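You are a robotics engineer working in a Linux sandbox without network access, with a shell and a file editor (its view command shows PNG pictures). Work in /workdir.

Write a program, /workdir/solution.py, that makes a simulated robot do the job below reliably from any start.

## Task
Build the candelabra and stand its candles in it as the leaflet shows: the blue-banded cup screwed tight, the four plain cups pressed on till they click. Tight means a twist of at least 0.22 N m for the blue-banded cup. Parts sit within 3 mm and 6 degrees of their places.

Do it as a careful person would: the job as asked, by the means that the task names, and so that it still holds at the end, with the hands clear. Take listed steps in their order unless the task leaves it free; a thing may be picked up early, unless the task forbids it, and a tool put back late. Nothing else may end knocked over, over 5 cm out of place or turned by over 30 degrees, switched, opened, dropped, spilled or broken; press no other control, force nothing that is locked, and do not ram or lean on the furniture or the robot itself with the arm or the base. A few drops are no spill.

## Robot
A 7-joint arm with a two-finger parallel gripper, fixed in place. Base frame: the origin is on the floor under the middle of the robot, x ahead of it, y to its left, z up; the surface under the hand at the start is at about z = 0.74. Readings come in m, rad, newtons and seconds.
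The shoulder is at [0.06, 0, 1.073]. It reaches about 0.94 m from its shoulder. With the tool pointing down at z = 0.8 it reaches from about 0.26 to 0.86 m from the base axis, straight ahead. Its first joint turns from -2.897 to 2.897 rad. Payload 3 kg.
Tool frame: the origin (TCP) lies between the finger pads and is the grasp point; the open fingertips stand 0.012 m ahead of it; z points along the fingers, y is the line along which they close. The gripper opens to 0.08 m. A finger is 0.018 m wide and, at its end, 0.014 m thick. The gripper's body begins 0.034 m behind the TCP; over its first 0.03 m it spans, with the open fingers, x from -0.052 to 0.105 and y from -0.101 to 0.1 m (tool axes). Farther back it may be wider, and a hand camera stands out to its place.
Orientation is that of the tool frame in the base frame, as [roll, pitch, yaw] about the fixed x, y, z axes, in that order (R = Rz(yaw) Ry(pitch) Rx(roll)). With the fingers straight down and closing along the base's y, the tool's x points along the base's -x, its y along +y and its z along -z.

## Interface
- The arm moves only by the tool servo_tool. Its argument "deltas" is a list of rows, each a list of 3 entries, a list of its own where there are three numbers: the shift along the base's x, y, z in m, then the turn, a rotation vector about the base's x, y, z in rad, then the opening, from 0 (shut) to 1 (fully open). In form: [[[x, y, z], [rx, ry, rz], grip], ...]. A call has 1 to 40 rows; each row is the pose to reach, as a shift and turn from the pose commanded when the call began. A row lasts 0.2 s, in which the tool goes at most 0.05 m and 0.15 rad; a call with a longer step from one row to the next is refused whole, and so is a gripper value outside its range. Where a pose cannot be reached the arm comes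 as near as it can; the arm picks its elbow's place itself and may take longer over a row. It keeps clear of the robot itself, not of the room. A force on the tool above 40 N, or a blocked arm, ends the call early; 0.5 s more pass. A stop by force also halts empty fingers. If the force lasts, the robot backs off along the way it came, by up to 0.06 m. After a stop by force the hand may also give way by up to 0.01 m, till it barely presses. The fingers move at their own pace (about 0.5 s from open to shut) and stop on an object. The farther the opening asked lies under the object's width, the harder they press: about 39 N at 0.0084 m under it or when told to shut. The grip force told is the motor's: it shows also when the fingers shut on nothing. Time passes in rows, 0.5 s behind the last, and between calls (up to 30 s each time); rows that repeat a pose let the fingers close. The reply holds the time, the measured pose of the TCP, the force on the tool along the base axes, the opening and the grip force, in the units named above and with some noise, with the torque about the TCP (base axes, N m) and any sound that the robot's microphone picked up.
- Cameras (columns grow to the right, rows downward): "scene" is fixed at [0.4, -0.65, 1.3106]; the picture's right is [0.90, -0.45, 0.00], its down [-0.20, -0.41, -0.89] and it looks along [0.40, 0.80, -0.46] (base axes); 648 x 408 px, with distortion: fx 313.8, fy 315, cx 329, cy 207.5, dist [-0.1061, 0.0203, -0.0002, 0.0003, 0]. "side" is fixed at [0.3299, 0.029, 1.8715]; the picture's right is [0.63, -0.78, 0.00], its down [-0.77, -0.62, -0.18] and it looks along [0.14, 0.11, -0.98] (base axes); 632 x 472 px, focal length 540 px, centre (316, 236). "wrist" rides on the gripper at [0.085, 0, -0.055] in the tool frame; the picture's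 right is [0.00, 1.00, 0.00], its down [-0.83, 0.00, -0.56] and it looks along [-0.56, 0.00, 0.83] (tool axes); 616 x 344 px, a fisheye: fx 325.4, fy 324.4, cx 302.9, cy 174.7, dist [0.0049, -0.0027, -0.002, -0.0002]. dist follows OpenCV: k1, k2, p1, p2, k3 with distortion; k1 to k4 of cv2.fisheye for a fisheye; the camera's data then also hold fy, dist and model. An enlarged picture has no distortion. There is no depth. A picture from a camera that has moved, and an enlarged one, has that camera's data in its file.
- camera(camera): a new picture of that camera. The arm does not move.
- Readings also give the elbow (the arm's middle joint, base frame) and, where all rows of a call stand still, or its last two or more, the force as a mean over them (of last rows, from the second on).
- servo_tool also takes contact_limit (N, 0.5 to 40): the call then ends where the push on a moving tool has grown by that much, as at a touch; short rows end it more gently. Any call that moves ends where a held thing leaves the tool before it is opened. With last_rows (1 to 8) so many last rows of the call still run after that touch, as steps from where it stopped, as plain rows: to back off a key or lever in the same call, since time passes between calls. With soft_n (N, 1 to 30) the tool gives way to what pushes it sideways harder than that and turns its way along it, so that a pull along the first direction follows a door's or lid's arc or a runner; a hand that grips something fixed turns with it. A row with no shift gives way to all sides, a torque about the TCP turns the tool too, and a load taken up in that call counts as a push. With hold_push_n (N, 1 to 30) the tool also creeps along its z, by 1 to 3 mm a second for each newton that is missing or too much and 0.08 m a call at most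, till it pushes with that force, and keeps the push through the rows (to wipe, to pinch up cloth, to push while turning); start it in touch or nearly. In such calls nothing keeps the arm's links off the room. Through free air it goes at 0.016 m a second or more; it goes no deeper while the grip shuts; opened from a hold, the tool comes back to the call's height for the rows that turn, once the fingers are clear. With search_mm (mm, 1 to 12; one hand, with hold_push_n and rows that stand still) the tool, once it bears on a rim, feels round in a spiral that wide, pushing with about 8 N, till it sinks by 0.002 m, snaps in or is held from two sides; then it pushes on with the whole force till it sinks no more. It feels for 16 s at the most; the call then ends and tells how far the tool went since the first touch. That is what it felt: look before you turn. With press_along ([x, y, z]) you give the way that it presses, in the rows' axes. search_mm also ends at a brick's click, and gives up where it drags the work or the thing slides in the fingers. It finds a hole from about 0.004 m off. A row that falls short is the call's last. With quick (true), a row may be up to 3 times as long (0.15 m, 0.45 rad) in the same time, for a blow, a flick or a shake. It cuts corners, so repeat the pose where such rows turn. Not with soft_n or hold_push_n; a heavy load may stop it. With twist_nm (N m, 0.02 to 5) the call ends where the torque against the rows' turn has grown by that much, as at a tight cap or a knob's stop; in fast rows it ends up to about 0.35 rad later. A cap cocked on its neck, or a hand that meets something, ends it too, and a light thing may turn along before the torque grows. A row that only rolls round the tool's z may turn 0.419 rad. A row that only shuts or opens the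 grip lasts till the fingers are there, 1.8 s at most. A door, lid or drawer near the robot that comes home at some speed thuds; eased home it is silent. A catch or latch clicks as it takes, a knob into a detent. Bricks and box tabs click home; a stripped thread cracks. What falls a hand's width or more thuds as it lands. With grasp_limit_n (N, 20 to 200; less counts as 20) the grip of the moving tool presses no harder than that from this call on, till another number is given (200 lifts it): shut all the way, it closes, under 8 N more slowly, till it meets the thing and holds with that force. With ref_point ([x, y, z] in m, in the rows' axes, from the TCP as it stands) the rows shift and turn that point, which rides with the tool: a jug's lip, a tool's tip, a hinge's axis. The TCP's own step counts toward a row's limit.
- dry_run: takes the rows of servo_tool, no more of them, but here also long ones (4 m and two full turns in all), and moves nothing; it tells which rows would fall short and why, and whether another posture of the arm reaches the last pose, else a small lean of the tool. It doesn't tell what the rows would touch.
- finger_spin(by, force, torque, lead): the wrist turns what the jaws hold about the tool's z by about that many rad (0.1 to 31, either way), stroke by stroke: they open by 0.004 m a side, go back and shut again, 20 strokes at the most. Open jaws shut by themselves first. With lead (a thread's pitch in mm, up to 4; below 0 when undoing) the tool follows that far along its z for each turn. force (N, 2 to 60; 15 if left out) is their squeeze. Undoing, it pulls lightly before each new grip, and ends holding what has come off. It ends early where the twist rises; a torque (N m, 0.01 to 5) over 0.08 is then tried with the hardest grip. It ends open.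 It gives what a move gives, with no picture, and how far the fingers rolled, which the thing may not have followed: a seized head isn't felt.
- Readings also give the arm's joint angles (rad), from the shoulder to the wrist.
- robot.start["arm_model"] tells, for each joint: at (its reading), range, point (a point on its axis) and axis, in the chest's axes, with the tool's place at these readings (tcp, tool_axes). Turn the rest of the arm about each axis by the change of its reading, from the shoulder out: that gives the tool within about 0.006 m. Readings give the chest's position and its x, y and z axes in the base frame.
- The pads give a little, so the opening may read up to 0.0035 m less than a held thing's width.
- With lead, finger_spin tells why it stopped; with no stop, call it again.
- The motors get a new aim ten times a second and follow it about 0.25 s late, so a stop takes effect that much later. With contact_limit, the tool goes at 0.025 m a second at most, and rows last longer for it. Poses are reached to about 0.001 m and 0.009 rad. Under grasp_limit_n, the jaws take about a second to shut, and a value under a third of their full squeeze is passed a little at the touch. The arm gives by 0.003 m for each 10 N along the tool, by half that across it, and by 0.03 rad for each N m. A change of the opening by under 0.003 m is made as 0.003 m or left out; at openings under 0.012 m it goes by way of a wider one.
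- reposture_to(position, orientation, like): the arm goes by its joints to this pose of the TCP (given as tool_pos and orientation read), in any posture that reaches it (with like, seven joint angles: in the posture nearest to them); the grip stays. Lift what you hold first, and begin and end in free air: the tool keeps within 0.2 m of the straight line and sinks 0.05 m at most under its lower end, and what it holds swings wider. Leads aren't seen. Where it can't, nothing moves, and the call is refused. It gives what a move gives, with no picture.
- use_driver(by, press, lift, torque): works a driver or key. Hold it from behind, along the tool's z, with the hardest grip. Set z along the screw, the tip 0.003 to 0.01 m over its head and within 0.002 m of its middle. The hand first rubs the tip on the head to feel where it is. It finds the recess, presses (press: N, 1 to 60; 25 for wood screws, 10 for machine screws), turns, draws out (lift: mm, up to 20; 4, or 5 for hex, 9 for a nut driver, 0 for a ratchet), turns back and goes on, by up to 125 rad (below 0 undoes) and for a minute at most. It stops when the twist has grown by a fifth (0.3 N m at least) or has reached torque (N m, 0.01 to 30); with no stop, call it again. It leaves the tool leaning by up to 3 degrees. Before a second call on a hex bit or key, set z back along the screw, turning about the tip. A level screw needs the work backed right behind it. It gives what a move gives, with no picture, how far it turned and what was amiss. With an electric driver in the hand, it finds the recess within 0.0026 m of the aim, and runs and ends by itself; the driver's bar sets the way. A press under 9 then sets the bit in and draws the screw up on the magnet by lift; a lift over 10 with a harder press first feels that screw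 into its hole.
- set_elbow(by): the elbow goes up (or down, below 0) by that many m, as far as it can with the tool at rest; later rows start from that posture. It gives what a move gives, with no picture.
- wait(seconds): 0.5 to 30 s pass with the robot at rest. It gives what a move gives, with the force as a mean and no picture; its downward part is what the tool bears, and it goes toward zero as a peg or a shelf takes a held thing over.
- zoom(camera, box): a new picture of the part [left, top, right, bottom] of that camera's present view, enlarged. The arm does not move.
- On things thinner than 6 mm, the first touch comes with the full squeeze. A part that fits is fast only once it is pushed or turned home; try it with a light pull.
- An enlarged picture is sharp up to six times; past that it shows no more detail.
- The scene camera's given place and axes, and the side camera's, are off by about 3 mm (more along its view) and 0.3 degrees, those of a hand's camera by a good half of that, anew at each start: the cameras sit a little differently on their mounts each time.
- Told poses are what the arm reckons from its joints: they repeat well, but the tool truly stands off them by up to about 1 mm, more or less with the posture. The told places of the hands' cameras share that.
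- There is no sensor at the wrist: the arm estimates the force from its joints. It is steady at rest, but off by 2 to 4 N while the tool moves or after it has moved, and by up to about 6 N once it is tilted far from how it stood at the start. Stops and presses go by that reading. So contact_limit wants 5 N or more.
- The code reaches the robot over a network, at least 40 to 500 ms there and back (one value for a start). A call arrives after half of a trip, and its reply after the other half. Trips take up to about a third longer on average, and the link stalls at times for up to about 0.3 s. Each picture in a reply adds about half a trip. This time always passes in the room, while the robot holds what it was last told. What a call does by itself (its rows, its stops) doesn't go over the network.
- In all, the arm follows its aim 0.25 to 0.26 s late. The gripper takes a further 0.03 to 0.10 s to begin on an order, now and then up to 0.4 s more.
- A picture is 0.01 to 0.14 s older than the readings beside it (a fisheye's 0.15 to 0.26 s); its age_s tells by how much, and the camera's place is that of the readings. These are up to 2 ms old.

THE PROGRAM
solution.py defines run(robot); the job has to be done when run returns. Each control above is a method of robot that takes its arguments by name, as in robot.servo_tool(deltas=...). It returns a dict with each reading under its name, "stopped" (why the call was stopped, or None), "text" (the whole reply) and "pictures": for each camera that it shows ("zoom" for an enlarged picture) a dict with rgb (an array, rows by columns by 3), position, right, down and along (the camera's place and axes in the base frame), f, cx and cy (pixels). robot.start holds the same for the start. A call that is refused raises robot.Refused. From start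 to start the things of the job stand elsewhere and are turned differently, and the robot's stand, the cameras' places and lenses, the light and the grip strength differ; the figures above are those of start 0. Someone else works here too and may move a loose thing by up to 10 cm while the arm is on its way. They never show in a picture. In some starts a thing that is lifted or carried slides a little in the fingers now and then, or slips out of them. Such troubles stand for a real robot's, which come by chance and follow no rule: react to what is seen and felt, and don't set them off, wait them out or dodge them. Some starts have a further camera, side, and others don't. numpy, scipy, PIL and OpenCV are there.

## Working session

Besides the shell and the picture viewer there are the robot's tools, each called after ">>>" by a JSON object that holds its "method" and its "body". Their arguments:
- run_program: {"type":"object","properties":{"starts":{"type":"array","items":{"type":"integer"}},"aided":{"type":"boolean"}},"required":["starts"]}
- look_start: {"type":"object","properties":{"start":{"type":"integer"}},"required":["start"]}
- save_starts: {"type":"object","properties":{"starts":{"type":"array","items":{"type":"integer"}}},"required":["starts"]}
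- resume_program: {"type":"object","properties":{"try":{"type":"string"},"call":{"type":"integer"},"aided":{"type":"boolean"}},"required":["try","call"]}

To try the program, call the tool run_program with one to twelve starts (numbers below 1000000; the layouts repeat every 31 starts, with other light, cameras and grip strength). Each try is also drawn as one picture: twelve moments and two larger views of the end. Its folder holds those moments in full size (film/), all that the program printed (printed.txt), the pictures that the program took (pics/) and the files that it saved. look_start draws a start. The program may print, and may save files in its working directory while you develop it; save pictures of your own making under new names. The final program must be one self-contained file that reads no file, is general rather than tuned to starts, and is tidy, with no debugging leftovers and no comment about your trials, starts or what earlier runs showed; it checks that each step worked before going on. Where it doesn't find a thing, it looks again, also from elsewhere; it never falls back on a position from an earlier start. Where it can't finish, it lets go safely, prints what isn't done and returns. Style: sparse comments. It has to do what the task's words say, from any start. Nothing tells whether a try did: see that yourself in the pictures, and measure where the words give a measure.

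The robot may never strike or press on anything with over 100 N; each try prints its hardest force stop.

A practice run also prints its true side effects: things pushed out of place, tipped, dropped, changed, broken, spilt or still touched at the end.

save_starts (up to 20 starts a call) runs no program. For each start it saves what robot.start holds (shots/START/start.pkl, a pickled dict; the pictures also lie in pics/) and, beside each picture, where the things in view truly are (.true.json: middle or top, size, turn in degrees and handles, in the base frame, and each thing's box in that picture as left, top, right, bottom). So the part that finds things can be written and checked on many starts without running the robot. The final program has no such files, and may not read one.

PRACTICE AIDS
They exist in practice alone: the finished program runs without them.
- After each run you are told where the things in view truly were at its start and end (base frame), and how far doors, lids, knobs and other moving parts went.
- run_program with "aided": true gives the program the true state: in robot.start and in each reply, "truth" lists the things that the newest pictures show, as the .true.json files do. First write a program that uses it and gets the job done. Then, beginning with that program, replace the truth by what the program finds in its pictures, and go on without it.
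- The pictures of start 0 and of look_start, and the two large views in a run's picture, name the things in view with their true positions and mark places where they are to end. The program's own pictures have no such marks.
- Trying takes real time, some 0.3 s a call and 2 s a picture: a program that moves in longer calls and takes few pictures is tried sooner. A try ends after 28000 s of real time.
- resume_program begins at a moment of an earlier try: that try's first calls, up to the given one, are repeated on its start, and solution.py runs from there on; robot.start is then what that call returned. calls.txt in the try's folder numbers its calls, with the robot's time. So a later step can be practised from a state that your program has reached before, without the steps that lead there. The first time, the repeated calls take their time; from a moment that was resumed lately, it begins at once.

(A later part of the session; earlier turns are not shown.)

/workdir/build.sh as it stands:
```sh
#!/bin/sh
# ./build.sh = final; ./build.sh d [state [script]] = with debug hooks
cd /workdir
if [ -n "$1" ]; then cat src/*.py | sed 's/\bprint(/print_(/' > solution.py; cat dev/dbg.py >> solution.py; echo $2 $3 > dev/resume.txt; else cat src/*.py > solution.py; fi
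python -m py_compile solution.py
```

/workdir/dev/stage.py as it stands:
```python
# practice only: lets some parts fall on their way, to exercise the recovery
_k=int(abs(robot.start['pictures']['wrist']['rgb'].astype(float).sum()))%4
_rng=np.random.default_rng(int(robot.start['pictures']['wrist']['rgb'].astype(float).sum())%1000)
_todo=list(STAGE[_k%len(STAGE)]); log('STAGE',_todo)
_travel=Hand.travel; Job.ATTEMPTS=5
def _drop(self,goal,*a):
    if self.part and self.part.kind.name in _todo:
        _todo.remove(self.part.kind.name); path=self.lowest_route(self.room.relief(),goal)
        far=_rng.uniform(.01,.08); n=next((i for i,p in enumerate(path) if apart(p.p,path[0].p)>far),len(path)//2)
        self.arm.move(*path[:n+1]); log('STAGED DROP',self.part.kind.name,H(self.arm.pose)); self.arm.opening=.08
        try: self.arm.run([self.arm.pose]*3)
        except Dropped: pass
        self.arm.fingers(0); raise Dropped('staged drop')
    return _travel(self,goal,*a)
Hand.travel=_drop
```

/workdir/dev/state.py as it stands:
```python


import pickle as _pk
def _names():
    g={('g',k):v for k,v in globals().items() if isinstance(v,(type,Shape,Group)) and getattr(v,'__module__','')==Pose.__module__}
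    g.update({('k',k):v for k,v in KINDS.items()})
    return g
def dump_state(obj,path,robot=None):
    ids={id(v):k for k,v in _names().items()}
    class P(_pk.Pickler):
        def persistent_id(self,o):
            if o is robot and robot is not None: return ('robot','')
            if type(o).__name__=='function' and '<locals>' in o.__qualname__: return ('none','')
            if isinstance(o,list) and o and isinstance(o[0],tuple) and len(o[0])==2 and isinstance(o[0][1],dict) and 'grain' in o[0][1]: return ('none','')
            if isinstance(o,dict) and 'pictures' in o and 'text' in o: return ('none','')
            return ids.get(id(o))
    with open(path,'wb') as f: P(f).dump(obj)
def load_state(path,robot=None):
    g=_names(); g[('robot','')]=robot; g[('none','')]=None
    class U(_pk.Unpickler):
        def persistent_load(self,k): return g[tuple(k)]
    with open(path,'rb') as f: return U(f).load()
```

```bash
cd /workdir && cat src/j_job.py
```

```text
class Slot(NamedTuple):
    """A place in the candelabra, on the rod or on an arm. Heights are over the table, in mm:
    of the seated part, of the pin that it goes onto or into, and the lowest that the rod leaves the hand."""
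    name: str
    height: float
    arm: int = None
    pin: Shape = ROD
    pin_height: float = 0
    lowest: float = 0

    @property
    def kind(self):
        return KINDS[self.name]

    @property
    def depth(self):
        """From where the part meets the pin down to its seat."""
        return self.pin.height + (self.pin_height - self.height) * MM

    def __str__(self):
        return f"{self.name} " + ("in the middle" if self.arm is None else f"on arm {self.arm + 1}")


LEAFLET = [Slot("stem", 28, lowest=101), Slot("collar", 98), Slot("branch", 112, lowest=158), Slot("ball", 142),
           Slot("pan", 174), Slot("blue-banded cup", 178.2),
           *(Slot("pan", 132, arm, SEAT, 112) for arm in range(4)),
           *(Slot("plain cup", 136.3, arm, PEG, 112) for arm in range(4)),
           *(Slot("blue candle", 153, arm, CUP, 136.3) for arm in range(4)),
           Slot("cream candle", 195, None, BLUE_CUP, 178.2)]
BRANCH_SLOT = LEAFLET[2]
ANY_TILT = (0, 12, -12, 22, -22, -39)


class Job:
    ATTEMPTS = 9

    def __init__(self, robot):
        self.arm = Arm(robot)
        self.camera = Camera(self.arm)
        self.room = Room(self.arm, self.camera)
        self.hand = Hand(self.arm, self.camera, self.room)
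        self.foot, self.staged, self.placed, self.fast, self.done = None, None, {}, set(), []
        self.faults = Trouble, robot.Refused, ValueError, IndexError

    def build(self):
        self.persist(self.get_ready)
        self.persist(self.make_room)
        for _ in range(len(LEAFLET) + self.ATTEMPTS):
            self.persist(self.go_on)
            if not self.undone():
                self.persist(self.look_over)
            if not self.undone():
                return

    def undone(self):
        return [slot for slot in LEAFLET if slot not in self.done]

    def missing(self):
        """The kinds of part of which too few lie about for the places still to be filled."""
        needed = [slot.kind for slot in self.undone()] + [KINDS["foot"]] * (not self.foot)
        return [kind for kind in KINDS.values() if needed.count(kind) > sum(p.kind is kind for p in self.room.loose)]

    def leave(self):
        """Lets go of what is held and takes the hand up and away."""
        with suppress(*self.faults):
            self.let_go()
        with suppress(*self.faults):
            if self.hand.part:
                self.arm.feel(self.arm.pose.shifted(-UP * Room.SAFE), 6)
                self.hand.release()
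            self.arm.rise_to((self.room.table or self.arm.pose.p[2]) + Room.SAFE)

    def persist(self, step):
        for attempt in range(self.ATTEMPTS):
            try:
                if attempt:
                    self.recover(attempt)
                return step(attempt)
            except self.faults as why:
                print("Trouble:", why)
        raise Trouble("too many attempts")

    def recover(self, attempt):
        """Frees the hand and finds out how things lie now."""
        lost = self.let_go()
        if self.foot and not (lost and self.room.find_again(lost)):
            self.follow_foot()
            self.room.survey(self.missing() if attempt > 1 else ())

    def let_go(self):
        """Puts down whatever is still held. Gives the part that has slipped out, if any."""
        arm, hand = self.arm, self.hand
        arm.note(arm.robot.wait(seconds=0.5))
        if hand.part and arm.width < hand.part.kind.span * MM / 2:
            return hand.release()
        if hand.part:
            hand.part.pose = arm.pose @ hand.hold
            hand.put_down(hand.part.rest, ANY_TILT, look=False)
        return None

    def drift(self, by):
        """Notes that the candelabra has slid over the table."""
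        for part in self.room.built:
            part.pose = part.pose.shifted(at_height(by, 0))

    def follow_foot(self):
        self.arm.rise_to(self.room.table + Room.SAFE)
        view = self.room.zoom_on(self.foot.pose.p, 0.18)
        free = freedom(np.eye(3)[:2] * 5 * MM)
        if view and refine([view], FOOT, self.foot.pose, free, 4 * MM).score < 0.3:
            match = locate([view], FOOT, [self.foot.pose], free, 0.11)
            if match.score > 0.45:
                self.drift(match.pose.p - self.foot.pose.p)

    def follow_arms(self):
        """Finds how the branch is turned, from its ends and what they carry."""
        branch, seen = self.placed[BRANCH_SLOT], []
        tops = {slot.arm: (slot.kind.model, slot.height - BRANCH_SLOT.height) for slot in self.done}
        ends = [(*tops.get(arm, (SEAT, 0)), end) for arm, end in enumerate(ARM_ENDS)]
        crown = Part(Kind("branch", Group(*((shape, end + UP * z) for shape, z, end in ends)), "", 0.42), branch.pose)
        free = freedom(np.diag([2, 2, 1]) * MM, [UP * 8 * DEG])
        for _ in range(3):
            seen.append(self.hand.face(crown, 0.3, 25, seen))
            pose = self.hand.sight(crown, 6 * MM, free, range(-45, 45, 2))
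            if pose is not None:
                by = UP * heading(branch.pose.R.T @ pose.R[:, 0])
                for part in self.room.built:
                    part.pose = part.pose.turned(by, branch.pose.p)
                return

    def get_ready(self, attempt):
        """Checks the camera, surveys the table and measures the foot."""
        arm, room = self.arm, self.room
        arm.fingers(Arm.OPEN)
        arm.rise_to(arm.robot.start["tool_pos"][2] + 0.12)
        if not self.camera.calibrate() and attempt < 2:
            arm.move(arm.pose.turned(UP * 0.6, arm.pose.p))
            raise Trouble("the fingers did not show clearly")
        room.survey(self.missing() if room.surveys else ())
        foot = next((part for part in room.loose if part.kind.model is STAND), None)
        if not foot or attempt < 2 and self.missing():
            raise Trouble("not all parts were found")
        seen, views = [], []
        for _ in range(2):
            seen.append(self.hand.face(foot, 0.3, 35, seen))
            views.append(self.camera.close(foot.centre, 0.11))
        free = freedom(np.eye(3) * 5 * MM)
        rim = locate(views, FOOT, [foot.pose], free, 10 * MM)
        starts = [rim.pose.shifted(UP * z * MM) for z in (0, -2, 2, -4, 4)]
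        match = max((refine(views, ROD, start, free) for start in starts), key=lambda m: m.score)
        if min(rim.score, match.score) < foot.kind.least:
            raise Trouble("the foot is no longer where it was")
        room.loose.remove(foot)
        for part in room.loose:
            part.pose = part.pose.shifted(UP * (match.pose.p[2] - room.table))
        self.foot, foot.pose, room.table, room.built = foot, match.pose, match.pose.p[2], [foot]

    def make_room(self, attempt):
        """Moves the parts away that the arms will overhang."""
        room, hand = self.room, self.hand
        rings = np.array([level(a * DEG) * r for a in range(360) for r in np.arange(0, 0.118, 0.002)])
        crown = [at_height(self.foot.centre, room.table + 0.175) + rings]
        for part in [p for p in room.loose if p.kind.name not in ("stem", "collar", "branch")]:
            if apart(part.centre, self.foot.centre) < 0.22:
                if hand.best_grip(part, ANY_TILT, None, room.relief(part, extra=crown)).cost > 30:
                    self.set_aside(part, ANY_TILT, crown)

    def shift(self, part, tilts, lean, later, extra=(), limit=np.inf):
        """Takes a part to a clearing and leaves it there with that lean. Tells whether there was a way."""
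        outlook = remembered(lambda hold: self.hand.best_rest(part, hold, lean, later, extra)[0])
        if self.hand.best_grip(part, tilts, outlook).cost >= limit:
            return False
        self.hand.take(part, tilts, outlook)
        self.hand.put_down(lean, later, extra)
        return True

    def set_aside(self, part, later, extra=()):
        """Takes a part to a clearing as it is, if need be with a mere pinch. Tells whether there was a way."""
        hand, room = self.hand, self.room
        square = hand.best_grip(part, ANY_TILT).cost
        pinch = hand.best_grip(part, ()).cost if square > 25 else np.inf
        if min(square, pinch) > Relief.BLOCKED and self.unblock(part):
            return self.set_aside(part, later, extra)
        if square <= pinch:
            return self.shift(part, ANY_TILT, part.rest, later, extra) and part
        hand.take(part, ())
        hand.put_down(part.rest, later, extra, look=False)
        room.loose.remove(part)
        return room.find_again(part) and room.loose[-1]

    def bring_on(self, part):
        """One move toward having a part upright and free to take. Tells whether there was one."""
        if part.upright:
            return self.set_aside(part, part.kind.tilts)
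        if not part.lying:
            return self.shift(part, Hand.TURNING, 90, Hand.TURNING) or self.set_aside(part, Hand.TURNING)
        if part is not self.staged:
            if self.shift(part, Hand.TURNING, 0, part.kind.tilts, limit=20):
                return True
            self.staged = self.set_aside(part, Hand.TURNING)
            if self.staged:
                return True
        self.staged = None
        return self.shift(part, Hand.TURNING, 0, part.kind.tilts)

    def unblock(self, part):
        """Moves a neighbour that keeps the fingers from a part."""
        for other in sorted(self.room.loose, key=lambda p: apart(p.centre, part.centre))[1:4]:
            if self.hand.best_grip(part, ANY_TILT, None, self.room.relief(part, other)).cost < Relief.BLOCKED:
                if self.shift(other, ANY_TILT, other.rest, ANY_TILT):
                    return True
        return False

    def fetch(self, slot):
        kind, hand = slot.kind, self.hand
        for _ in range(8):
            parts = [part for part in self.room.loose if part.kind is kind]
            if not parts:
                raise Trouble(f"no {kind.name} was found")
            outlook = remembered(lambda hold: self.placing(slot, hold)[0])
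            costs = [hand.best_grip(part, kind.tilts, outlook).cost if part.upright else np.inf for part in parts]
            with suppress(Misjudged):
                if min(costs) < np.inf:
                    return hand.take(parts[np.argmin(costs)], kind.tilts, outlook)
                parts.sort(key=lambda part: hand.best_grip(part, Hand.TURNING).cost)
                if not any(map(self.bring_on, parts)):
                    break
        raise Trouble(f"the {kind.name} cannot be gripped")

    def seat(self, slot):
        place = self.foot.pose.p if slot.arm is None else self.placed[BRANCH_SLOT].pose.point(ARM_ENDS[slot.arm] * MM)
        return Pose(at_height(place, self.room.table + slot.height * MM))

    def placing(self, slot, hold):
        """The cost and the hand's pose of the best way to bring a part so held to its seat."""
        seat = self.seat(slot)
        outward = heading(seat.p - self.arm.chain.shoulder)
        turns = range(45, 360, 90) if slot.name == "branch" else range(0, 360, 15)
        poses = [seat.turned(UP * (outward + a * DEG), seat.p) @ hold.inverse() for a in turns]
        short = max(0, self.room.table + slot.lowest * MM - poses[0].p[2])
        relief = self.room.relief(*([self.foot] if slot.arm is None else []))
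        risk = self.hand.risks(relief, [pose.shifted(UP * short) for pose in poses], jaws(slot.kind, hold),
                               slot.depth + 0.045 - short)
        return risk.min() if risk.min() < Relief.BLOCKED else np.inf, poses[risk.argmin()]

    def lookout(self, slot, pose, tip):
        """A pose over the seat from which the camera sees past the fingers and the held part to the pin's tip."""
        hand, ahead = self.hand, level(heading(-pose.R[:, 0]))
        fingers = hand_points(round(self.arm.width / MM))
        held = np.vstack([hand.hold.point(slot.kind.model.surface[::5]), fingers[fingers[:, 2] > -20 * MM]])
        shifts = [(ahead * a + pose.R[:, 1] * b) * MM for a in range(-15, 61, 15) for b in (0, -25, 25, -45, 45)]
        poses = [pose.shifted(UP * (slot.depth + 0.04) + shift) for shift in shifts]
        risk = self.room.relief().risks(poses, self.arm.width, 0)
        cost = np.where(risk < Relief.BLOCKED, risk + 100 * np.linalg.norm(shifts, axis=1), np.inf)
        for i, above in enumerate(poses):
            eye = above.point(self.camera.mount.p)
            gap = np.linalg.norm(np.cross(above.point(held) - eye, unit(tip - eye)), axis=1).min()
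            cost[i] += 4 * max(0, 15 - gap / MM)
        if cost.min() == np.inf:
            raise Trouble(f"the place for the {slot.name} cannot be looked at")
        return poses[cost.argmin()]

    def find_seat(self, slot, pose):
        """Looks at the held part, and at the pin from above it."""
        hand, seat = self.hand, self.seat(slot)
        pin = Part(Kind("pin", slot.pin, "", 0.4), seat.shifted(UP * (slot.pin_height - slot.height) * MM))
        tip = pin.pose.along(slot.pin.height)
        above = self.lookout(slot, pose, tip)
        hand.travel(above, above.p[2] - max(pose.p[2], self.room.table + slot.lowest * MM))
        hand.review()
        view = self.camera.close(tip - UP * 8 * MM, 20 * MM + slot.pin.radius)
        match = locate([view], slot.pin, [pin.pose], freedom(np.diag([2, 2, 0.3]) * MM), 7 * MM)
        if match.score < pin.kind.least:
            for below in [other for other in self.done if other.arm == slot.arm and other.height < slot.height][-1:]:
                self.done.remove(below)
            raise Trouble(f"the place for the {slot.name} is not where it was")
        self.drift(match.pose.p - seat.p)

    def above_seat(self, slot):
        return self.arm.pose.point(self.hand.hold.p)[2] - self.seat(slot).p[2]

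    def lower(self, slot):
        """Lets the held part down its pin. Tells whether it got as far as it should."""
        arm = self.arm
        end = max(-1.5 * MM, self.above_seat(slot) + self.room.table + slot.lowest * MM - arm.pose.p[2])
        for height, speed in ((slot.depth - 6 * MM, 0.008), (end + 6 * MM, 0.022), (end, 0.008)):
            way = self.above_seat(slot) - max(height, end)
            if way > MM and arm.feel(arm.pose.shifted(-UP * way), 7, speed):
                break
        return self.above_seat(slot) < end + {"blue-banded cup": 12.5, "plain cup": 8.5}.get(slot.name, 5) * MM

    def insert(self, slot):
        arm, hand = self.arm, self.hand
        for ahead, aside in ((0, 0), (0, 0), (1.4, 0), (-1.4, 0), (0, 1.4), (0, -1.4)):
            cost, pose = self.placing(slot, hand.hold)
            if cost == np.inf:
                raise Trouble(f"the hand cannot get to the {slot}")
            nudge = (level(heading(-pose.R[:, 0])) * ahead + pose.R[:, 1] * aside) * MM
            hand.failed.append(pose)
            self.find_seat(slot, pose)
            pose = hand.aligned(pose, self.seat(slot).shifted(nudge))
            arm.move(pose.shifted(UP * (slot.depth + 0.025)), pose.shifted(UP * (slot.depth + 6 * MM)), speed=0.06)
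            if self.lower(slot):
                hand.failed.pop()
                return
            arm.rise(slot.depth + 0.03 - self.above_seat(slot), 0.04)
        raise Trouble(f"the {slot.name} does not go on")

    def screw(self):
        """Turns the held cup down until it has twice in a row taken the full twist."""
        arm, start, tight = self.arm, self.arm.pose, 0
        for _ in range(9):
            z = np.clip(arm.pose.p[2], start.p[2] - 7 * MM, start.p[2])
            if arm.width > self.hand.part.kind.span * MM + 5 * MM:
                back = np.linspace(0, arm.q[6] + 1.2, 6)[1:]
                arm.opening = arm.width
                arm.move(*(Pose(at_height(start.p, z), turn(UP * angle) @ arm.pose.R) for angle in back))
            reply = arm.note(arm.robot.finger_spin(by=10, force=25, torque=0.34, lead=1.25))
            tight = tight + 1 if "rose to the torque" in reply["text"] else 0
            if tight == 2:
                return True
        return False

    def unscrew(self):
        for _ in range(3):
            self.arm.note(self.arm.robot.finger_spin(by=-12, force=30, torque=0.6, lead=-1.25))
            if self.arm.width < self.hand.part.kind.span * MM + 3 * MM:
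                return
        self.hand.release()
        raise Trouble("the cup does not come off")

    def press(self):
        """Pushes down, harder and harder, until there is a click."""
        arm, clicks = self.arm, self.arm.clicks
        for force in (12, 15, 18, 21, 24, 27, 31):
            if arm.clicks == clicks:
                arm.run([arm.pose] * 8, hold_push_n=force, press_along=(-UP).tolist())
        arm.run([arm.pose] * 6, hold_push_n=4, press_along=(-UP).tolist())

    def press_rim(self, slot):
        """Presses a cup home with the fingertips on its rim."""
        arm, hand, cup = self.arm, self.hand, self.placed[slot]
        poses = [Pose(cup.pose.along(CUP.height + 12 * MM), tool_axes(a * DEG)) for a in range(0, 360, 15)]
        pose = poses[hand.risks(self.room.relief(cup), poses, 14 * MM).argmin()]
        hand.travel(pose.shifted(UP * Hand.HOVER))
        arm.fingers(14 * MM)
        if arm.feel(pose.shifted(-UP * 4 * MM), 6, 0.015):
            self.press()
            self.fast.add(slot)
        arm.rise(Hand.HOVER)

    def enter(self, slot, part):
        """Notes that a part is on its pin or, without a part, that the pin is empty."""
        self.placed[slot] = part
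        self.room.built = [self.foot, *filter(None, self.placed.values())]

    def inspect(self, slot):
        """Looks at a part on its pin, if need be from several sides. Tells whether it is there."""
        part, seen, branch = self.placed.get(slot) or Part(slot.kind, self.seat(slot)), [], slot.name == "branch"
        free = freedom(np.diag([1, 1, 3]) * MM, [(2 * DEG, 0, 0), (0, 2 * DEG, 0), UP * branch * 8 * DEG])
        self.enter(slot, part)
        for _ in range(3):
            seen.append(self.hand.face(part, 0.27 if branch else 0.19, 45, seen))
            pose = self.hand.sight(part, 8 * MM, free, range(-45, 45, 3) if branch else (0,), True)
            if pose is not None and apart(pose.p, self.seat(slot).p) < 6 * MM:
                self.drift((pose.p - self.seat(slot).p) * ("cup" in slot.name))
                part.pose = pose
                return True
        return False

    def seated(self, slot):
        pose = self.placed[slot].pose
        return pose.p[2] < self.seat(slot).p[2] + 2.5 * MM and pose.lean < 5 * DEG

    def finished(self, slot):
        return self.seated(slot) and (slot in self.fast or "cup" not in slot.name)

    def retake(self, slot):
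        """Grips a part that is on its pin but not home, and sets it on again."""
        arm, part = self.arm, self.placed[slot]
        self.enter(slot, None)
        self.room.loose.append(part)
        self.hand.grasp(part, part.kind.tilts)
        if slot.name == "blue-banded cup" and slot in self.fast:
            self.unscrew()
        elif "cup" in slot.name:
            return self.lower(slot)
        self.fast.discard(slot)
        arm.rise(slot.depth + 0.03 - self.above_seat(slot), 0.04)
        self.insert(slot)

    def fasten(self, slot):
        """Screws or presses the held part home, if it is a cup, and lets go of it."""
        clicks = self.arm.clicks
        try:
            if slot.name == "blue-banded cup" and self.screw():
                self.fast.add(slot)
            if slot.name == "plain cup":
                self.press()
        finally:
            if slot.name == "plain cup" and self.arm.clicks > clicks:
                self.fast.add(slot)
            part = self.hand.part
            self.enter(slot, part)
            self.hand.release()
            part.pose = Pose(self.seat(slot).p, turn(UP * heading(part.pose.R[:, 0])))

    def fit(self, slot, attempt):
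        """Brings one part into its place, makes it fast there, and checks it."""
        if slot.arm is not None and (attempt or self.done[-1].arm is None):
            self.follow_arms()
        if not ((self.placed.get(slot) or attempt and slot.kind in self.missing()) and self.inspect(slot)):
            self.enter(slot, None)
            self.fast.discard(slot)
            self.fetch(slot)
            self.insert(slot)
            self.fasten(slot)
        elif self.finished(slot):
            return
        elif slot.name == "plain cup" and self.seated(slot):
            self.press_rim(slot)
        else:
            self.retake(slot)
            self.fasten(slot)
        if not (self.inspect(slot) and self.finished(slot)):
            raise Trouble(f"the {slot} is not home yet")

    def go_on(self, attempt):
        slot = self.undone()[0]
        self.fit(slot, attempt)
        self.done.append(slot)

    def look_over(self, attempt):
        """A last look from above. Candles that do not show in their places are inspected, or done again."""
        self.arm.rise_to(self.room.table + Room.SAFE)
        view = self.room.zoom_on(self.foot.pose.along(0.2), 0.13)
        for slot in LEAFLET[-5:]:
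            match = view and refine([view], CANDLE, self.placed[slot].pose, freedom(np.eye(3) * MM))
            if not (match and match.score > 0.5 or self.inspect(slot) and self.finished(slot)):
                self.done.remove(slot)


def run(robot):
    job = Job(robot)
    try:
        job.build()
    except Trouble as why:
        print("Giving up:", why)
    finally:
        job.leave()
        undone = ", ".join(map(str, job.undone()))
        print(f"Not done: {undone}" if undone else "The candelabra is built and its candles stand.")
```

```bash
cd /workdir && ./build.sh && echo > dev/resume.txt && wc solution.py && grep -n "open(\|import" solution.py | head -20
```

```text
 1924 11924 96444 solution.py
2:from contextlib import suppress
3:from functools import cache, cached_property
4:from itertools import product
5:from typing import NamedTuple
7:import cv2
8:import numpy as np
9:from scipy import ndimage
10:from scipy.spatial.transform import Rotation, Slerp
```

>>> {"method": "run_program", "body": {"starts": [62,94,69,73]}}

```text
start 62: the program ran to its end; ended at 2128 s after 907 calls; force stops 0; side effects: none; picture: runs/037_start62/film.png
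truly, at the start (base frame, m): candelabra foot middle [0.506, 0.229, 0.834], turned 52.0 degrees; china stem middle [0.679, -0.179, 0.775], turned -27.0 degrees; brass collar middle [0.274, 0.164, 0.747], turned -10.0 degrees; four-armed branch middle [0.582, 0.012, 0.765], turned -48.0 degrees; china ball middle [0.428, 0.095, 0.756], turned 6.0 degrees; drip pan middle [0.175, 0.404, 0.765], turned -45.0 degrees; blue taper candle middle [0.793, 0.053, 0.796], turned -48.0 degrees; drip pan middle [0.237, 0.343, 0.765], turned -45.0 degrees; blue taper candle middle [0.828, 0.014, 0.796], turned -48.0 degrees; drip pan middle [0.298, 0.281, 0.765], turned -45.0 degrees; blue taper candle middle [0.863, -0.026, 0.796], turned -48.0 degrees; drip pan middle [0.261, 0.429, 0.765], turned -45.0 degrees; blue taper candle middle [0.722, 0.133, 0.796], turned -48.0 degrees; drip pan middle [0.323, 0.367, 0.765], turned -45.0 degrees; cream taper candle middle [0.757, 0.093, 0.796], turned -48.0 degrees; plain brass cup middle [0.383, 0.588, 0.754], turned 131.0 degrees
truly, at the end (base frame, m): candelabra foot middle [0.506, 0.229, 0.834], turned 52.0 degrees; china stem middle [0.506, 0.23, 0.803], turned -30.0 degrees; brass collar middle [0.506, 0.229, 0.845], turned -13.0 degrees; four-armed branch middle [0.506, 0.229, 0.861], turned -18.0 degrees; china ball middle [0.506, 0.23, 0.898], turned 4.0 degrees; drip pan middle [0.422, 0.256, 0.877], turned -24.0 degrees; blue taper candle middle [0.422, 0.256, 0.943], turned -43.0 degrees; drip pan middle [0.478, 0.145, 0.877], turned -11.0 degrees; blue taper candle middle [0.479, 0.145, 0.943], turned -44.0 degrees; drip pan middle [0.589, 0.202, 0.877], turned -53.0 degrees; blue taper candle middle [0.589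, 0.201, 0.943], turned -42.0 degrees; drip pan middle [0.533, 0.313, 0.877], turned -87.0 degrees; blue taper candle middle [0.533, 0.312, 0.943], turned -45.0 degrees; drip pan middle [0.506, 0.229, 0.919], turned -48.0 degrees; cream taper candle middle [0.506, 0.228, 0.985], turned -51.0 degrees; plain brass cup middle [0.422, 0.256, 0.895], turned -175.0 degrees
Trouble: the arm found no way there
The candelabra is built and its candles stand.

start 94: the program ran to its end; ended at 1882 s after 830 calls; force stops 0; side effects: none; picture: runs/037_start94/film.png
truly, at the start (base frame, m): candelabra foot middle [0.454, 0.297, 0.834], turned -133.0 degrees; china stem middle [0.796, -0.032, 0.775], turned -27.0 degrees; brass collar middle [0.354, 0.209, 0.747], turned 113.0 degrees; four-armed branch middle [0.644, 0.055, 0.765], turned 1.0 degrees; china ball middle [0.42, 0.178, 0.756], turned -80.0 degrees; drip pan middle [0.149, 0.438, 0.765], turned -44.0 degrees; blue taper candle middle [0.723, 0.26, 0.796], turned -39.0 degrees; drip pan middle [0.212, 0.377, 0.765], turned -44.0 degrees; blue taper candle middle [0.764, 0.226, 0.796], turned -39.0 degrees; drip pan middle [0.275, 0.317, 0.765], turned -44.0 degrees; blue taper candle middle [0.805, 0.192, 0.796], turned -39.0 degrees; drip pan middle [0.234, 0.464, 0.765], turned -44.0 degrees; blue taper candle middle [0.641, 0.327, 0.796], turned -39.0 degrees; drip pan middle [0.298, 0.403, 0.765], turned -44.0 degrees; cream taper candle middle [0.682, 0.293, 0.796], turned -39.0 degrees; plain brass cup middle [0.311, 0.599, 0.754], turned -143.0 degrees
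truly, at the end (base frame, m): candelabra foot middle [0.455, 0.297, 0.834], turned -133.0 degrees; china stem middle [0.454, 0.298, 0.803], turned -19.0 degrees; brass collar middle [0.455, 0.297, 0.845], turned 119.0 degrees; four-armed branch middle [0.455, 0.298, 0.861], turned -8.0 degrees; china ball middle [0.454, 0.298, 0.898], turned -96.0 degrees; drip pan middle [0.455, 0.297, 0.919], turned -37.0 degrees; blue taper candle middle [0.368, 0.311, 0.943], turned -39.0 degrees; drip pan middle [0.368, 0.311, 0.877], turned -28.0 degrees; blue taper candle middle [0.468, 0.385, 0.943], turned -40.0 degrees; drip pan middle [0.442, 0.211, 0.877], turned -61.0 degrees; blue taper candle middle [0.542, 0.285, 0.943], turned -39.0 degrees; drip pan middle [0.542, 0.286, 0.877], turned -13.0 degrees; blue taper candle middle [0.443, 0.211, 0.943], turned -40.0 degrees; drip pan middle [0.468, 0.385, 0.877], turned 0.0 degrees; cream taper candle middle [0.455, 0.297, 0.985], turned -33.0 degrees; plain brass cup middle [0.368, 0.311, 0.895], turned -136.0 degrees
Trouble: the plain cup is no longer where it was
The candelabra is built and its candles stand.

start 69: the program ran to its end; ended at 1576 s after 681 calls; force stops 0; side effects: none; picture: runs/037_start69/film.png
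truly, at the start (base frame, m): candelabra foot middle [0.507, 0.34, 0.834], turned -115.0 degrees; china stem middle [0.69, -0.086, 0.775], turned -89.0 degrees; brass collar middle [0.119, 0.398, 0.747], turned -65.0 degrees; four-armed branch middle [0.585, 0.12, 0.765], turned -52.0 degrees; china ball middle [0.325, 0.278, 0.756], turned -44.0 degrees; drip pan middle [0.139, 0.504, 0.765], turned -44.0 degrees; blue taper candle middle [0.759, 0.171, 0.796], turned -43.0 degrees; drip pan middle [0.201, 0.443, 0.765], turned -44.0 degrees; blue taper candle middle [0.798, 0.135, 0.796], turned -43.0 degrees; drip pan middle [0.264, 0.382, 0.765], turned -44.0 degrees; blue taper candle middle [0.837, 0.099, 0.796], turned -43.0 degrees; drip pan middle [0.224, 0.529, 0.765], turned -44.0 degrees; blue taper candle middle [0.682, 0.243, 0.796], turned -43.0 degrees; drip pan middle [0.287, 0.468, 0.765], turned -44.0 degrees; cream taper candle middle [0.721, 0.207, 0.796], turned -43.0 degrees; plain brass cup middle [0.36, 0.647, 0.754], turned 146.0 degrees
truly, at the end (base frame, m): candelabra foot middle [0.507, 0.34, 0.834], turned -115.0 degrees; china stem middle [0.507, 0.341, 0.803], turned -97.0 degrees; brass collar middle [0.507, 0.341, 0.845], turned -58.0 degrees; four-armed branch middle [0.507, 0.34, 0.861], turned -7.0 degrees; china ball middle [0.507, 0.339, 0.898], turned -45.0 degrees; drip pan middle [0.518, 0.427, 0.877], turned -76.0 degrees; blue taper candle middle [0.496, 0.253, 0.943], turned -42.0 degrees; drip pan middle [0.507, 0.341, 0.919], turned -37.0 degrees; blue taper candle middle [0.42, 0.351, 0.943], turned -43.0 degrees; drip pan middle [0.594, 0.329, 0.877], turned -75.0 degrees; blue taper candle middle [0.594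, 0.329, 0.943], turned -41.0 degrees; drip pan middle [0.496, 0.253, 0.877], turned -14.0 degrees; blue taper candle middle [0.518, 0.427, 0.943], turned -44.0 degrees; drip pan middle [0.42, 0.351, 0.877], turned -90.0 degrees; cream taper candle middle [0.507, 0.34, 0.985], turned -50.0 degrees; plain brass cup middle [0.496, 0.253, 0.895], turned -167.0 degrees
The candelabra is built and its candles stand.

start 73: the program ran to its end; ended at 1261 s after 780 calls; force stops 0; side effects: none; picture: runs/037_start73/film.png
truly, at the start (base frame, m): candelabra foot middle [0.528, 0.374, 0.834], turned 61.0 degrees; china stem middle [0.915, 0.266, 0.775], turned -99.0 degrees; brass collar middle [0.334, 0.234, 0.747], turned 180.0 degrees; four-armed branch middle [0.605, 0.077, 0.765], turned 104.0 degrees; china ball middle [0.443, 0.239, 0.756], turned -165.0 degrees; drip pan middle [0.127, 0.528, 0.765], turned -46.0 degrees; blue taper candle middle [0.773, 0.183, 0.796], turned -43.0 degrees; drip pan middle [0.188, 0.466, 0.765], turned -46.0 degrees; blue taper candle middle [0.812, 0.146, 0.796], turned -43.0 degrees; drip pan middle [0.249, 0.404, 0.765], turned -46.0 degrees; blue taper candle middle [0.85, 0.11, 0.796], turned -43.0 degrees; drip pan middle [0.213, 0.552, 0.765], turned -46.0 degrees; blue taper candle middle [0.696, 0.256, 0.796], turned -43.0 degrees; drip pan middle [0.275, 0.489, 0.765], turned -46.0 degrees; cream taper candle middle [0.735, 0.219, 0.796], turned -43.0 degrees; plain brass cup middle [0.201, 0.351, 0.754], turned 177.0 degrees
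truly, at the end (base frame, m): candelabra foot middle [0.528, 0.374, 0.834], turned 61.0 degrees; china stem middle [0.931, 0.262, 0.775], turned -86.0 degrees; brass collar middle [0.334, 0.234, 0.747], turned 180.0 degrees; four-armed branch middle [0.605, 0.077, 0.765], turned 104.0 degrees; china ball middle [0.443, 0.239, 0.756], turned -165.0 degrees; drip pan middle [0.127, 0.528, 0.765], turned -46.0 degrees; blue taper candle middle [0.773, 0.183, 0.796], turned -43.0 degrees; drip pan middle [0.188, 0.466, 0.765], turned -46.0 degrees; blue taper candle middle [0.812, 0.146, 0.796], turned -43.0 degrees; drip pan middle [0.249, 0.404, 0.765], turned -46.0 degrees; blue taper candle middle [0.85, 0.11, 0.796], turned -43.0 degrees; drip pan middle [0.213, 0.552, 0.765], turned -46.0 degrees; blue taper candle middle [0.696, 0.256, 0.796], turned -43.0 degrees; drip pan middle [0.275, 0.489, 0.765], turned -46.0 degrees; cream taper candle middle [0.735, 0.219, 0.796], turned -43.0 degrees; plain brass cup middle [0.201, 0.351, 0.754], turned 177.0 degrees
Trouble: the part slipped out of the fingers
Trouble: the part slipped out of the fingers
Trouble: the part slipped out of the fingers
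Trouble: the stem cannot be gripped
Trouble: the stem cannot be gripped
Trouble: the stem cannot be gripped
Trouble: the stem cannot be gripped
Trouble: the stem cannot be gripped
Trouble: the stem cannot be gripped
Trouble: the stem cannot be gripped
Giving up: too many attempts
Not done: stem in the middle, collar in the middle, branch in the middle, ball in the middle, pan in the middle, blue-banded cup in the middle, pan on arm 1, pan on arm 2, pan on arm 3, pan on arm 4, plain cup on arm 1, plain cup on arm 2, plain cup on arm 3, plain cup on arm 4, blue candle on arm 1, blue candle on arm 2, blue candle on arm 3, blue candle on arm 4, cream candle in the middle
```

View /workdir/runs/037_start73/film.png

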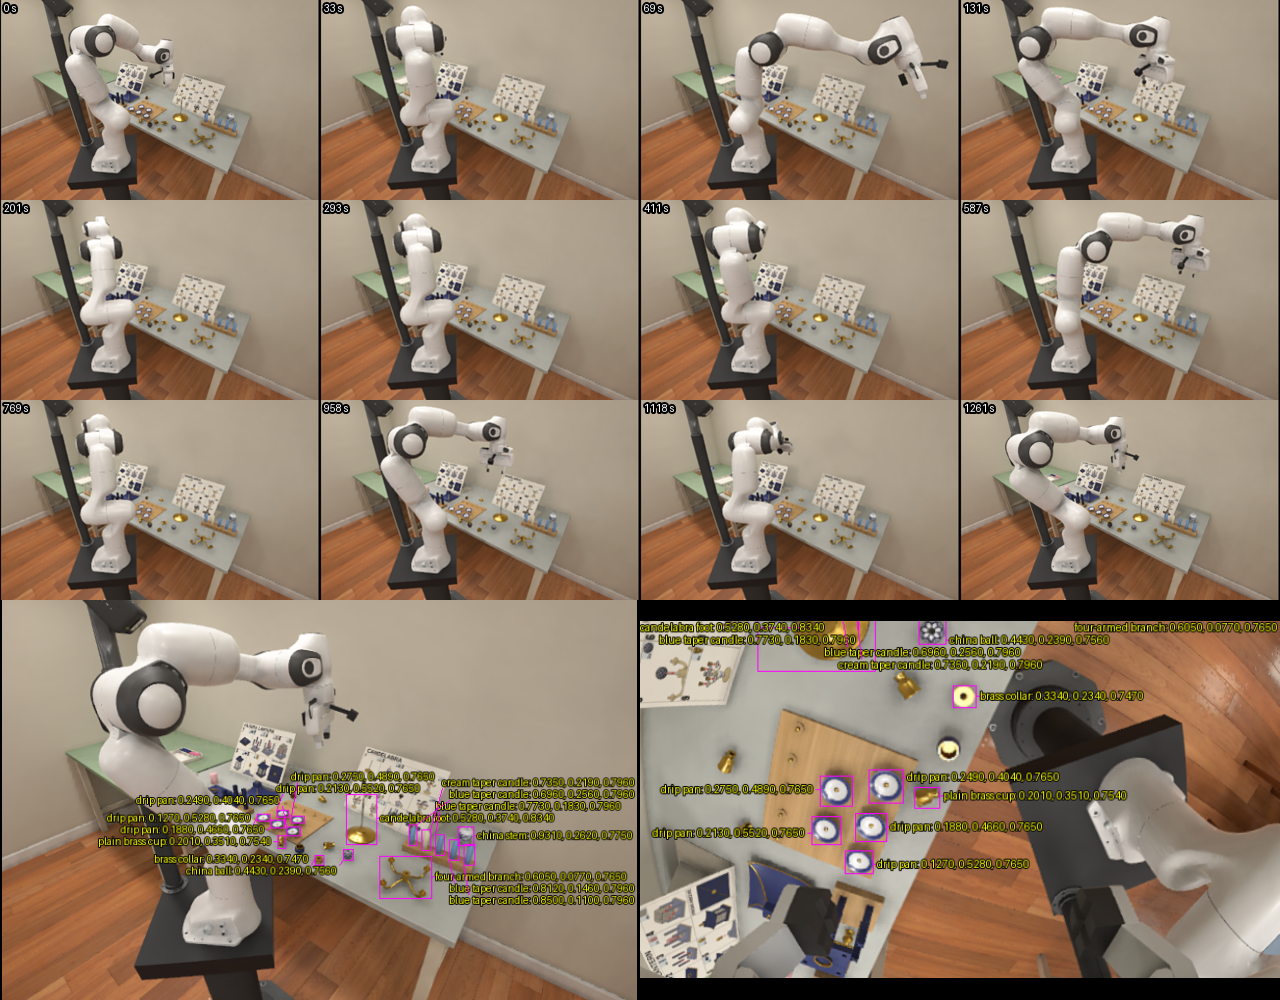

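```bash
cd /workdir && ls runs/037_start73 && ls runs/037_start73/pics | wc -l && grep -n -i "left the tool\|stopped" runs/037_start73/calls.txt | head -20; sed -n 95,150p runs/037_start73/calls.txt | cut -c1-200; cat dev/dbg.py
```

```text
calls.txt
film
film.png
pics
printed.txt
solution.py
500
95 132.0 s wait
96 132.2 s zoom
97 139.5 s reposture_to
98 140.7 s wait
99 140.8 s zoom
100 148.4 s reposture_to
101 149.5 s wait
102 149.7 s zoom
103 153.7 s reposture_to
104 154.8 s wait
105 155.0 s zoom
106 160.3 s reposture_to
107 161.5 s wait
108 161.6 s zoom
109 167.0 s reposture_to
110 168.1 s wait
111 168.3 s zoom
112 172.4 s reposture_to
113 173.6 s wait
114 173.7 s zoom
115 178.1 s reposture_to
116 179.3 s wait
117 179.4 s zoom
118 189.3 s reposture_to
119 190.5 s wait
120 190.6 s zoom
121 200.9 s reposture_to
122 202.0 s wait
123 202.2 s zoom
124 209.9 s reposture_to
125 211.0 s wait
126 211.2 s zoom
127 217.2 s reposture_to
128 218.3 s wait
129 218.4 s zoom
130 224.0 s reposture_to
131 225.1 s wait
132 225.3 s zoom
133 230.5 s reposture_to
134 231.6 s wait
135 231.8 s zoom
136 239.2 s reposture_to
137 240.3 s wait
138 240.4 s zoom
139 247.3 s reposture_to
140 248.4 s wait
141 248.5 s zoom
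142 253.3 s reposture_to
143 254.4 s wait
144 254.5 s zoom
145 263.4 s reposture_to
146 264.5 s wait
147 264.6 s zoom
148 268.9 s reposture_to
149 270.1 s wait
150 270.2 s zoom


exec(open('/workdir/dev/state.py').read())
import os,time,traceback
_run=run
def run(robot):
    global refine
    np.set_printoptions(precision=1,suppress=True,linewidth=200)
    T0=time.time(); LOG=open('log.txt','w'); S=dict(n=0,t=0,k=0,truth=[]); os.makedirs('fits',exist_ok=True)
    def log(*a): print('[%d t%.0f]'%(S['n'],S['t']),*a,file=LOG,flush=True)
    class Proxy:
        start=robot.start; Refused=robot.Refused
        def __getattr__(s,name):
            def call(**k):
                S['n']+=1
                try: r=getattr(robot,name)(**k)
                except robot.Refused as e: log('REFUSED',name,str(e)[:200]); raise
                if 'grip_force' in r: S['r']=r
                S['t']=r.get('time',S['t']); S['truth']=r.get('truth') or S['truth']
                odd=[l for l in r['text'].split('\n') if not l.startswith(('stops so far','hardest press','joints allow','time','tool_pos','orient','contact_f','torque','width','grip_f','joint a','elbow','chest','mean f','truth')) and l.strip()]
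                if name not in('camera','zoom') and (r['stopped'] or odd or 'hold_push_n' in k): log('  <%s>'%name,' | '.join(odd).replace("the force on the tool changed by as much as was asked; the commanded pose now lies on the row's line, as far along as the tool got",'touch')[:260],'F',np.array(r['contact_force']),'z%.1f w%.1f'%(r['tool_pos'][2]*1e3-740,r['width']*1e3),np.array(r['joint angles']) if name=='finger_spin' or 'reach' in r['text'] or 'leant' in r['text'] else '')
                return r
            return call
    proxy=Proxy()
    def P(p): return '(%.1f %.1f %.1f) lean %.1f@%.0f'%(*(p.p*1e3-[0,0,740]),p.lean/DEG,heading(p.axis)/DEG)
    def H(p): return '(%.1f %.1f %.1f) f%.0f t%.0f'%(*(p.p*1e3-[0,0,740]),heading(-p.R[:,0])/DEG,np.arcsin(-p.R[2,0])/DEG)
    def snap(tag,view,model,pose,score):
        k=400/max(view.rgb.shape[:2]); im=cv2.resize(np.clip(view.rgb,0,255).astype('u1'),None,fx=k,fy=k,interpolation=cv2.INTER_AREA)
        for a,b in zip(*view.project(view.outline(model,pose,1.2*MM)[0])): cv2.circle(im,(int((a+.5)*k),int((b+.5)*k)),0,(255,0,0),-1)
        cv2.putText(im,'%d %s %.2f'%(S['n'],tag,score),(3,16),0,.55,(0,0,0),3); cv2.putText(im,'%d %s %.2f'%(S['n'],tag,score),(3,16),0,.55,(0,255,0),1)
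        cv2.imwrite('fits/%04d_%s.jpg'%(S['n'],tag),im[...,::-1])
    fits=[]; r0=refine
    def refine(views,model,pose,*a):
        m=r0(views,model,pose,*a); fits.append((m.score,views[0],model,m.pose)); del fits[:-12]; return m
    def wrap_(cls,name,before=None,after=None,fit=False):
        f=getattr(cls,name)
        def g(self,*a,**k):
            pre=before(self,*a) if before else None
            if fit: fits.clear()
            try: r=f(self,*a,**k)
            except Exception as e:
                if fit and fits: b=max(fits,key=lambda x:x[0]); snap(name+'FAIL',*b[1:],b[0]); log(name,'failed; best %.2f'%b[0])
                raise
            b=None
            if fit and fits:
                b=max([x for x in fits if x[1] is fits[-1][1]],key=lambda x:x[0]); snap(name,*b[1:],b[0])
            if after: after(self,r,pre,b and b[0],*a)
            return r
        g.__name__=name; setattr(cls,name,g)
    wrap_(Hand,'sight',lambda s,part,*a:part.pose,lambda s,r,pre,sc,part,*a:log('sight',part.kind.name,'%.2f'%(sc or 0),r and P(r),r and (r.p-pre.p)*1e3),True)
    wrap_(Hand,'review',lambda s:s.hold,lambda s,r,pre,sc:log('review %.2f'%sc,'d',(s.hold.p-pre.p)*1e3,'turn',np.cross(pre.axis,s.hold.axis)/DEG,'w%.1f'%(s.arm.width*1e3)),True)
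    wrap_(Job,'find_seat',lambda s,slot,*a:s.seat(slot),lambda s,r,pre,sc,slot,*a:log('seat %.2f'%sc,P(s.seat(slot)),(s.seat(slot).p-pre.p)*1e3),True)
    wrap_(Room,'find_again',None,lambda s,r,pre,sc,lost:log('find_again',r,r and P(s.loose[-1].pose)),True)
    wrap_(Job,'follow_foot',lambda s:s.foot.pose,lambda s,r,pre,sc:log('follow_foot',sc,(s.foot.pose.p-pre.p)*1e3),True)
    wrap_(Hand,'grasp',None,lambda s,r,pre,sc,part,*a:log('GRASP',part.kind.name,H(s.arm.pose),'w%.1f %.0fN'%(s.arm.width*1e3,S['r']['grip_force']),'q',s.arm.q))
    wrap_(Hand,'release',lambda s,*a:log('RELEASE',H(s.arm.pose),'part',P(s.arm.pose@s.hold),'w%.1f'%(s.arm.width*1e3),'q',s.arm.q))
    wrap_(Job,'lower',lambda s,slot:log('lower from',P(s.arm.pose@s.hand.hold)),lambda s,r,pre,sc,slot:log('lowered',r,'%.1f'%(s.above_seat(slot)*1e3),P(s.arm.pose@s.hand.hold),'F',np.array(S['r']['contact_force'])))
    def surveyed(s,*a):
        from collections import Counter
        log('SURVEY table %.4f'%s.table,dict(Counter(p.kind.name for p in s.loose)),'cpu %.0f'%time.process_time())
        for p in s.loose:
            if 'cup' in p.kind.name: log('   ',p.kind.name,P(p.pose))
        im=cv2.applyColorMap((np.sqrt(np.clip(s.fixed,0,.32)/.32)*255).astype('u1'),cv2.COLORMAP_TURBO); im[(s.fixed==0)&s.top]=110
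        for p in s.loose+s.built: im[s.plan.cells(p.surface)]=255
        cv2.imwrite('fits/%04d_map.png'%S['n'],im[100:500,120:520][::-1])
    wrap_(Room,'survey',None,surveyed)
    def check(s,r,pre,sc,step,*a):
        log('== done',step.__name__,s.done[-1] if s.done else 'table %.1f'%(s.room.table*1e3),'real %.0f cpu %.0f'%(time.time()-T0,time.process_time())); dump_state(s,'state_%04d.pkl'%S['n'],proxy)
    wrap_(Job,'persist',None,check)
    wrap_(Arm,'fingers',None,lambda s,r,pre,sc,o:o==0 and log('shut w%.1f'%(s.width*1e3)))
    def recover(s,*a): log('RECOVER',a,'w%.1f'%(s.arm.width*1e3),H(s.arm.pose))
    def sunk(s,r,pre,sc,relief,goal):
        S['pred']=s.arm.q
        if not r:
            q,sl=s.arm.chain.solve([goal],s.arm.q,7); pl=s.arm.chain.solve([goal])[0]; log('TWISTED',bool(s.part),s.arm.q,q[0],pl[0],'%.2f'%sl[0],relief.arm_within(q)[:,0],relief.arm_within(pl)[:,0])
    wrap_(Hand,'can_sink',None,sunk)
    def travelled(s,r,pre,sc,goal,*a):
        ch=s.arm.chain; b=lambda q:ch.balls(q)[0,2]; q=s.arm.q[None]
        d=np.linalg.norm(b(q)-b(ch.solve([goal],S.get('pred',q[0]),7)[0]))*1e3; e=np.linalg.norm(b(q)-b(ch.solve([goal])[0]))*1e3
        if min(d,e)>15: log('hub off predicted %.0f planned %.0f'%(d,e),s.arm.q)
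    wrap_(Hand,'travel',None,travelled)
    wrap_(Job,'recover',recover)
    wrap_(Job,'set_aside',lambda s,part,*a:log('SET_ASIDE',part.kind.name,P(part.pose)))
    wrap_(Hand,'take',lambda s,part,tilts,*a:tilts or log('PINCH'))
    wrap_(Job,'follow_arms',lambda s:s.placed[BRANCH_SLOT].pose,lambda s,r,pre,sc:log('follow_arms %.1f'%(heading(pre.R.T@s.placed[BRANCH_SLOT].pose.R[:,0])/DEG)))
    import builtins
    def pr(*a):
        if isinstance(a[-1],Exception) and not isinstance(a[-1],Trouble): log(traceback.format_exc())
        log('PRINT',*a); builtins.print('[%d]'%S['n'],*a)
    globals()['print_']=pr
    try:
        how=open('/workdir/dev/resume.txt').read().split()
        if how[:1]==['stage']:
            exec('STAGE='+repr(eval(how[1]))+'\n'+open('/workdir/dev/stage.py').read(),dict(globals(),**locals())); _run(proxy)
        elif how:
            job=load_state(how[0],proxy); S['n']=int(how[0][-8:-4]); job.arm.note(proxy.wait(seconds=.5)); job.arm.opening=job.arm.width
            if len(how)>1: exec(open(how[1]).read(),dict(globals(),**locals()))
            else: resume(job)
        else: _run(proxy)
    except Exception as e:
        log(traceback.format_exc()); builtins.print('STOP',S['n'],repr(e),traceback.format_exc().split('\n')[-5:-2])
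def prepare(job):
    job.faults=(Trouble,job.arm.robot.Refused,ValueError,IndexError)
    n=len(job.done)+(len(job.done)<19 and job.placed.get(LEAFLET[len(job.done)]) is not None); job.done=LEAFLET[:n]; return n
def resume(job):
    n=prepare(job)
    if not n: job.persist(job.make_room)
    while job.undone(): job.persist(job.go_on)
    job.persist(job.look_over); job.leave()
```

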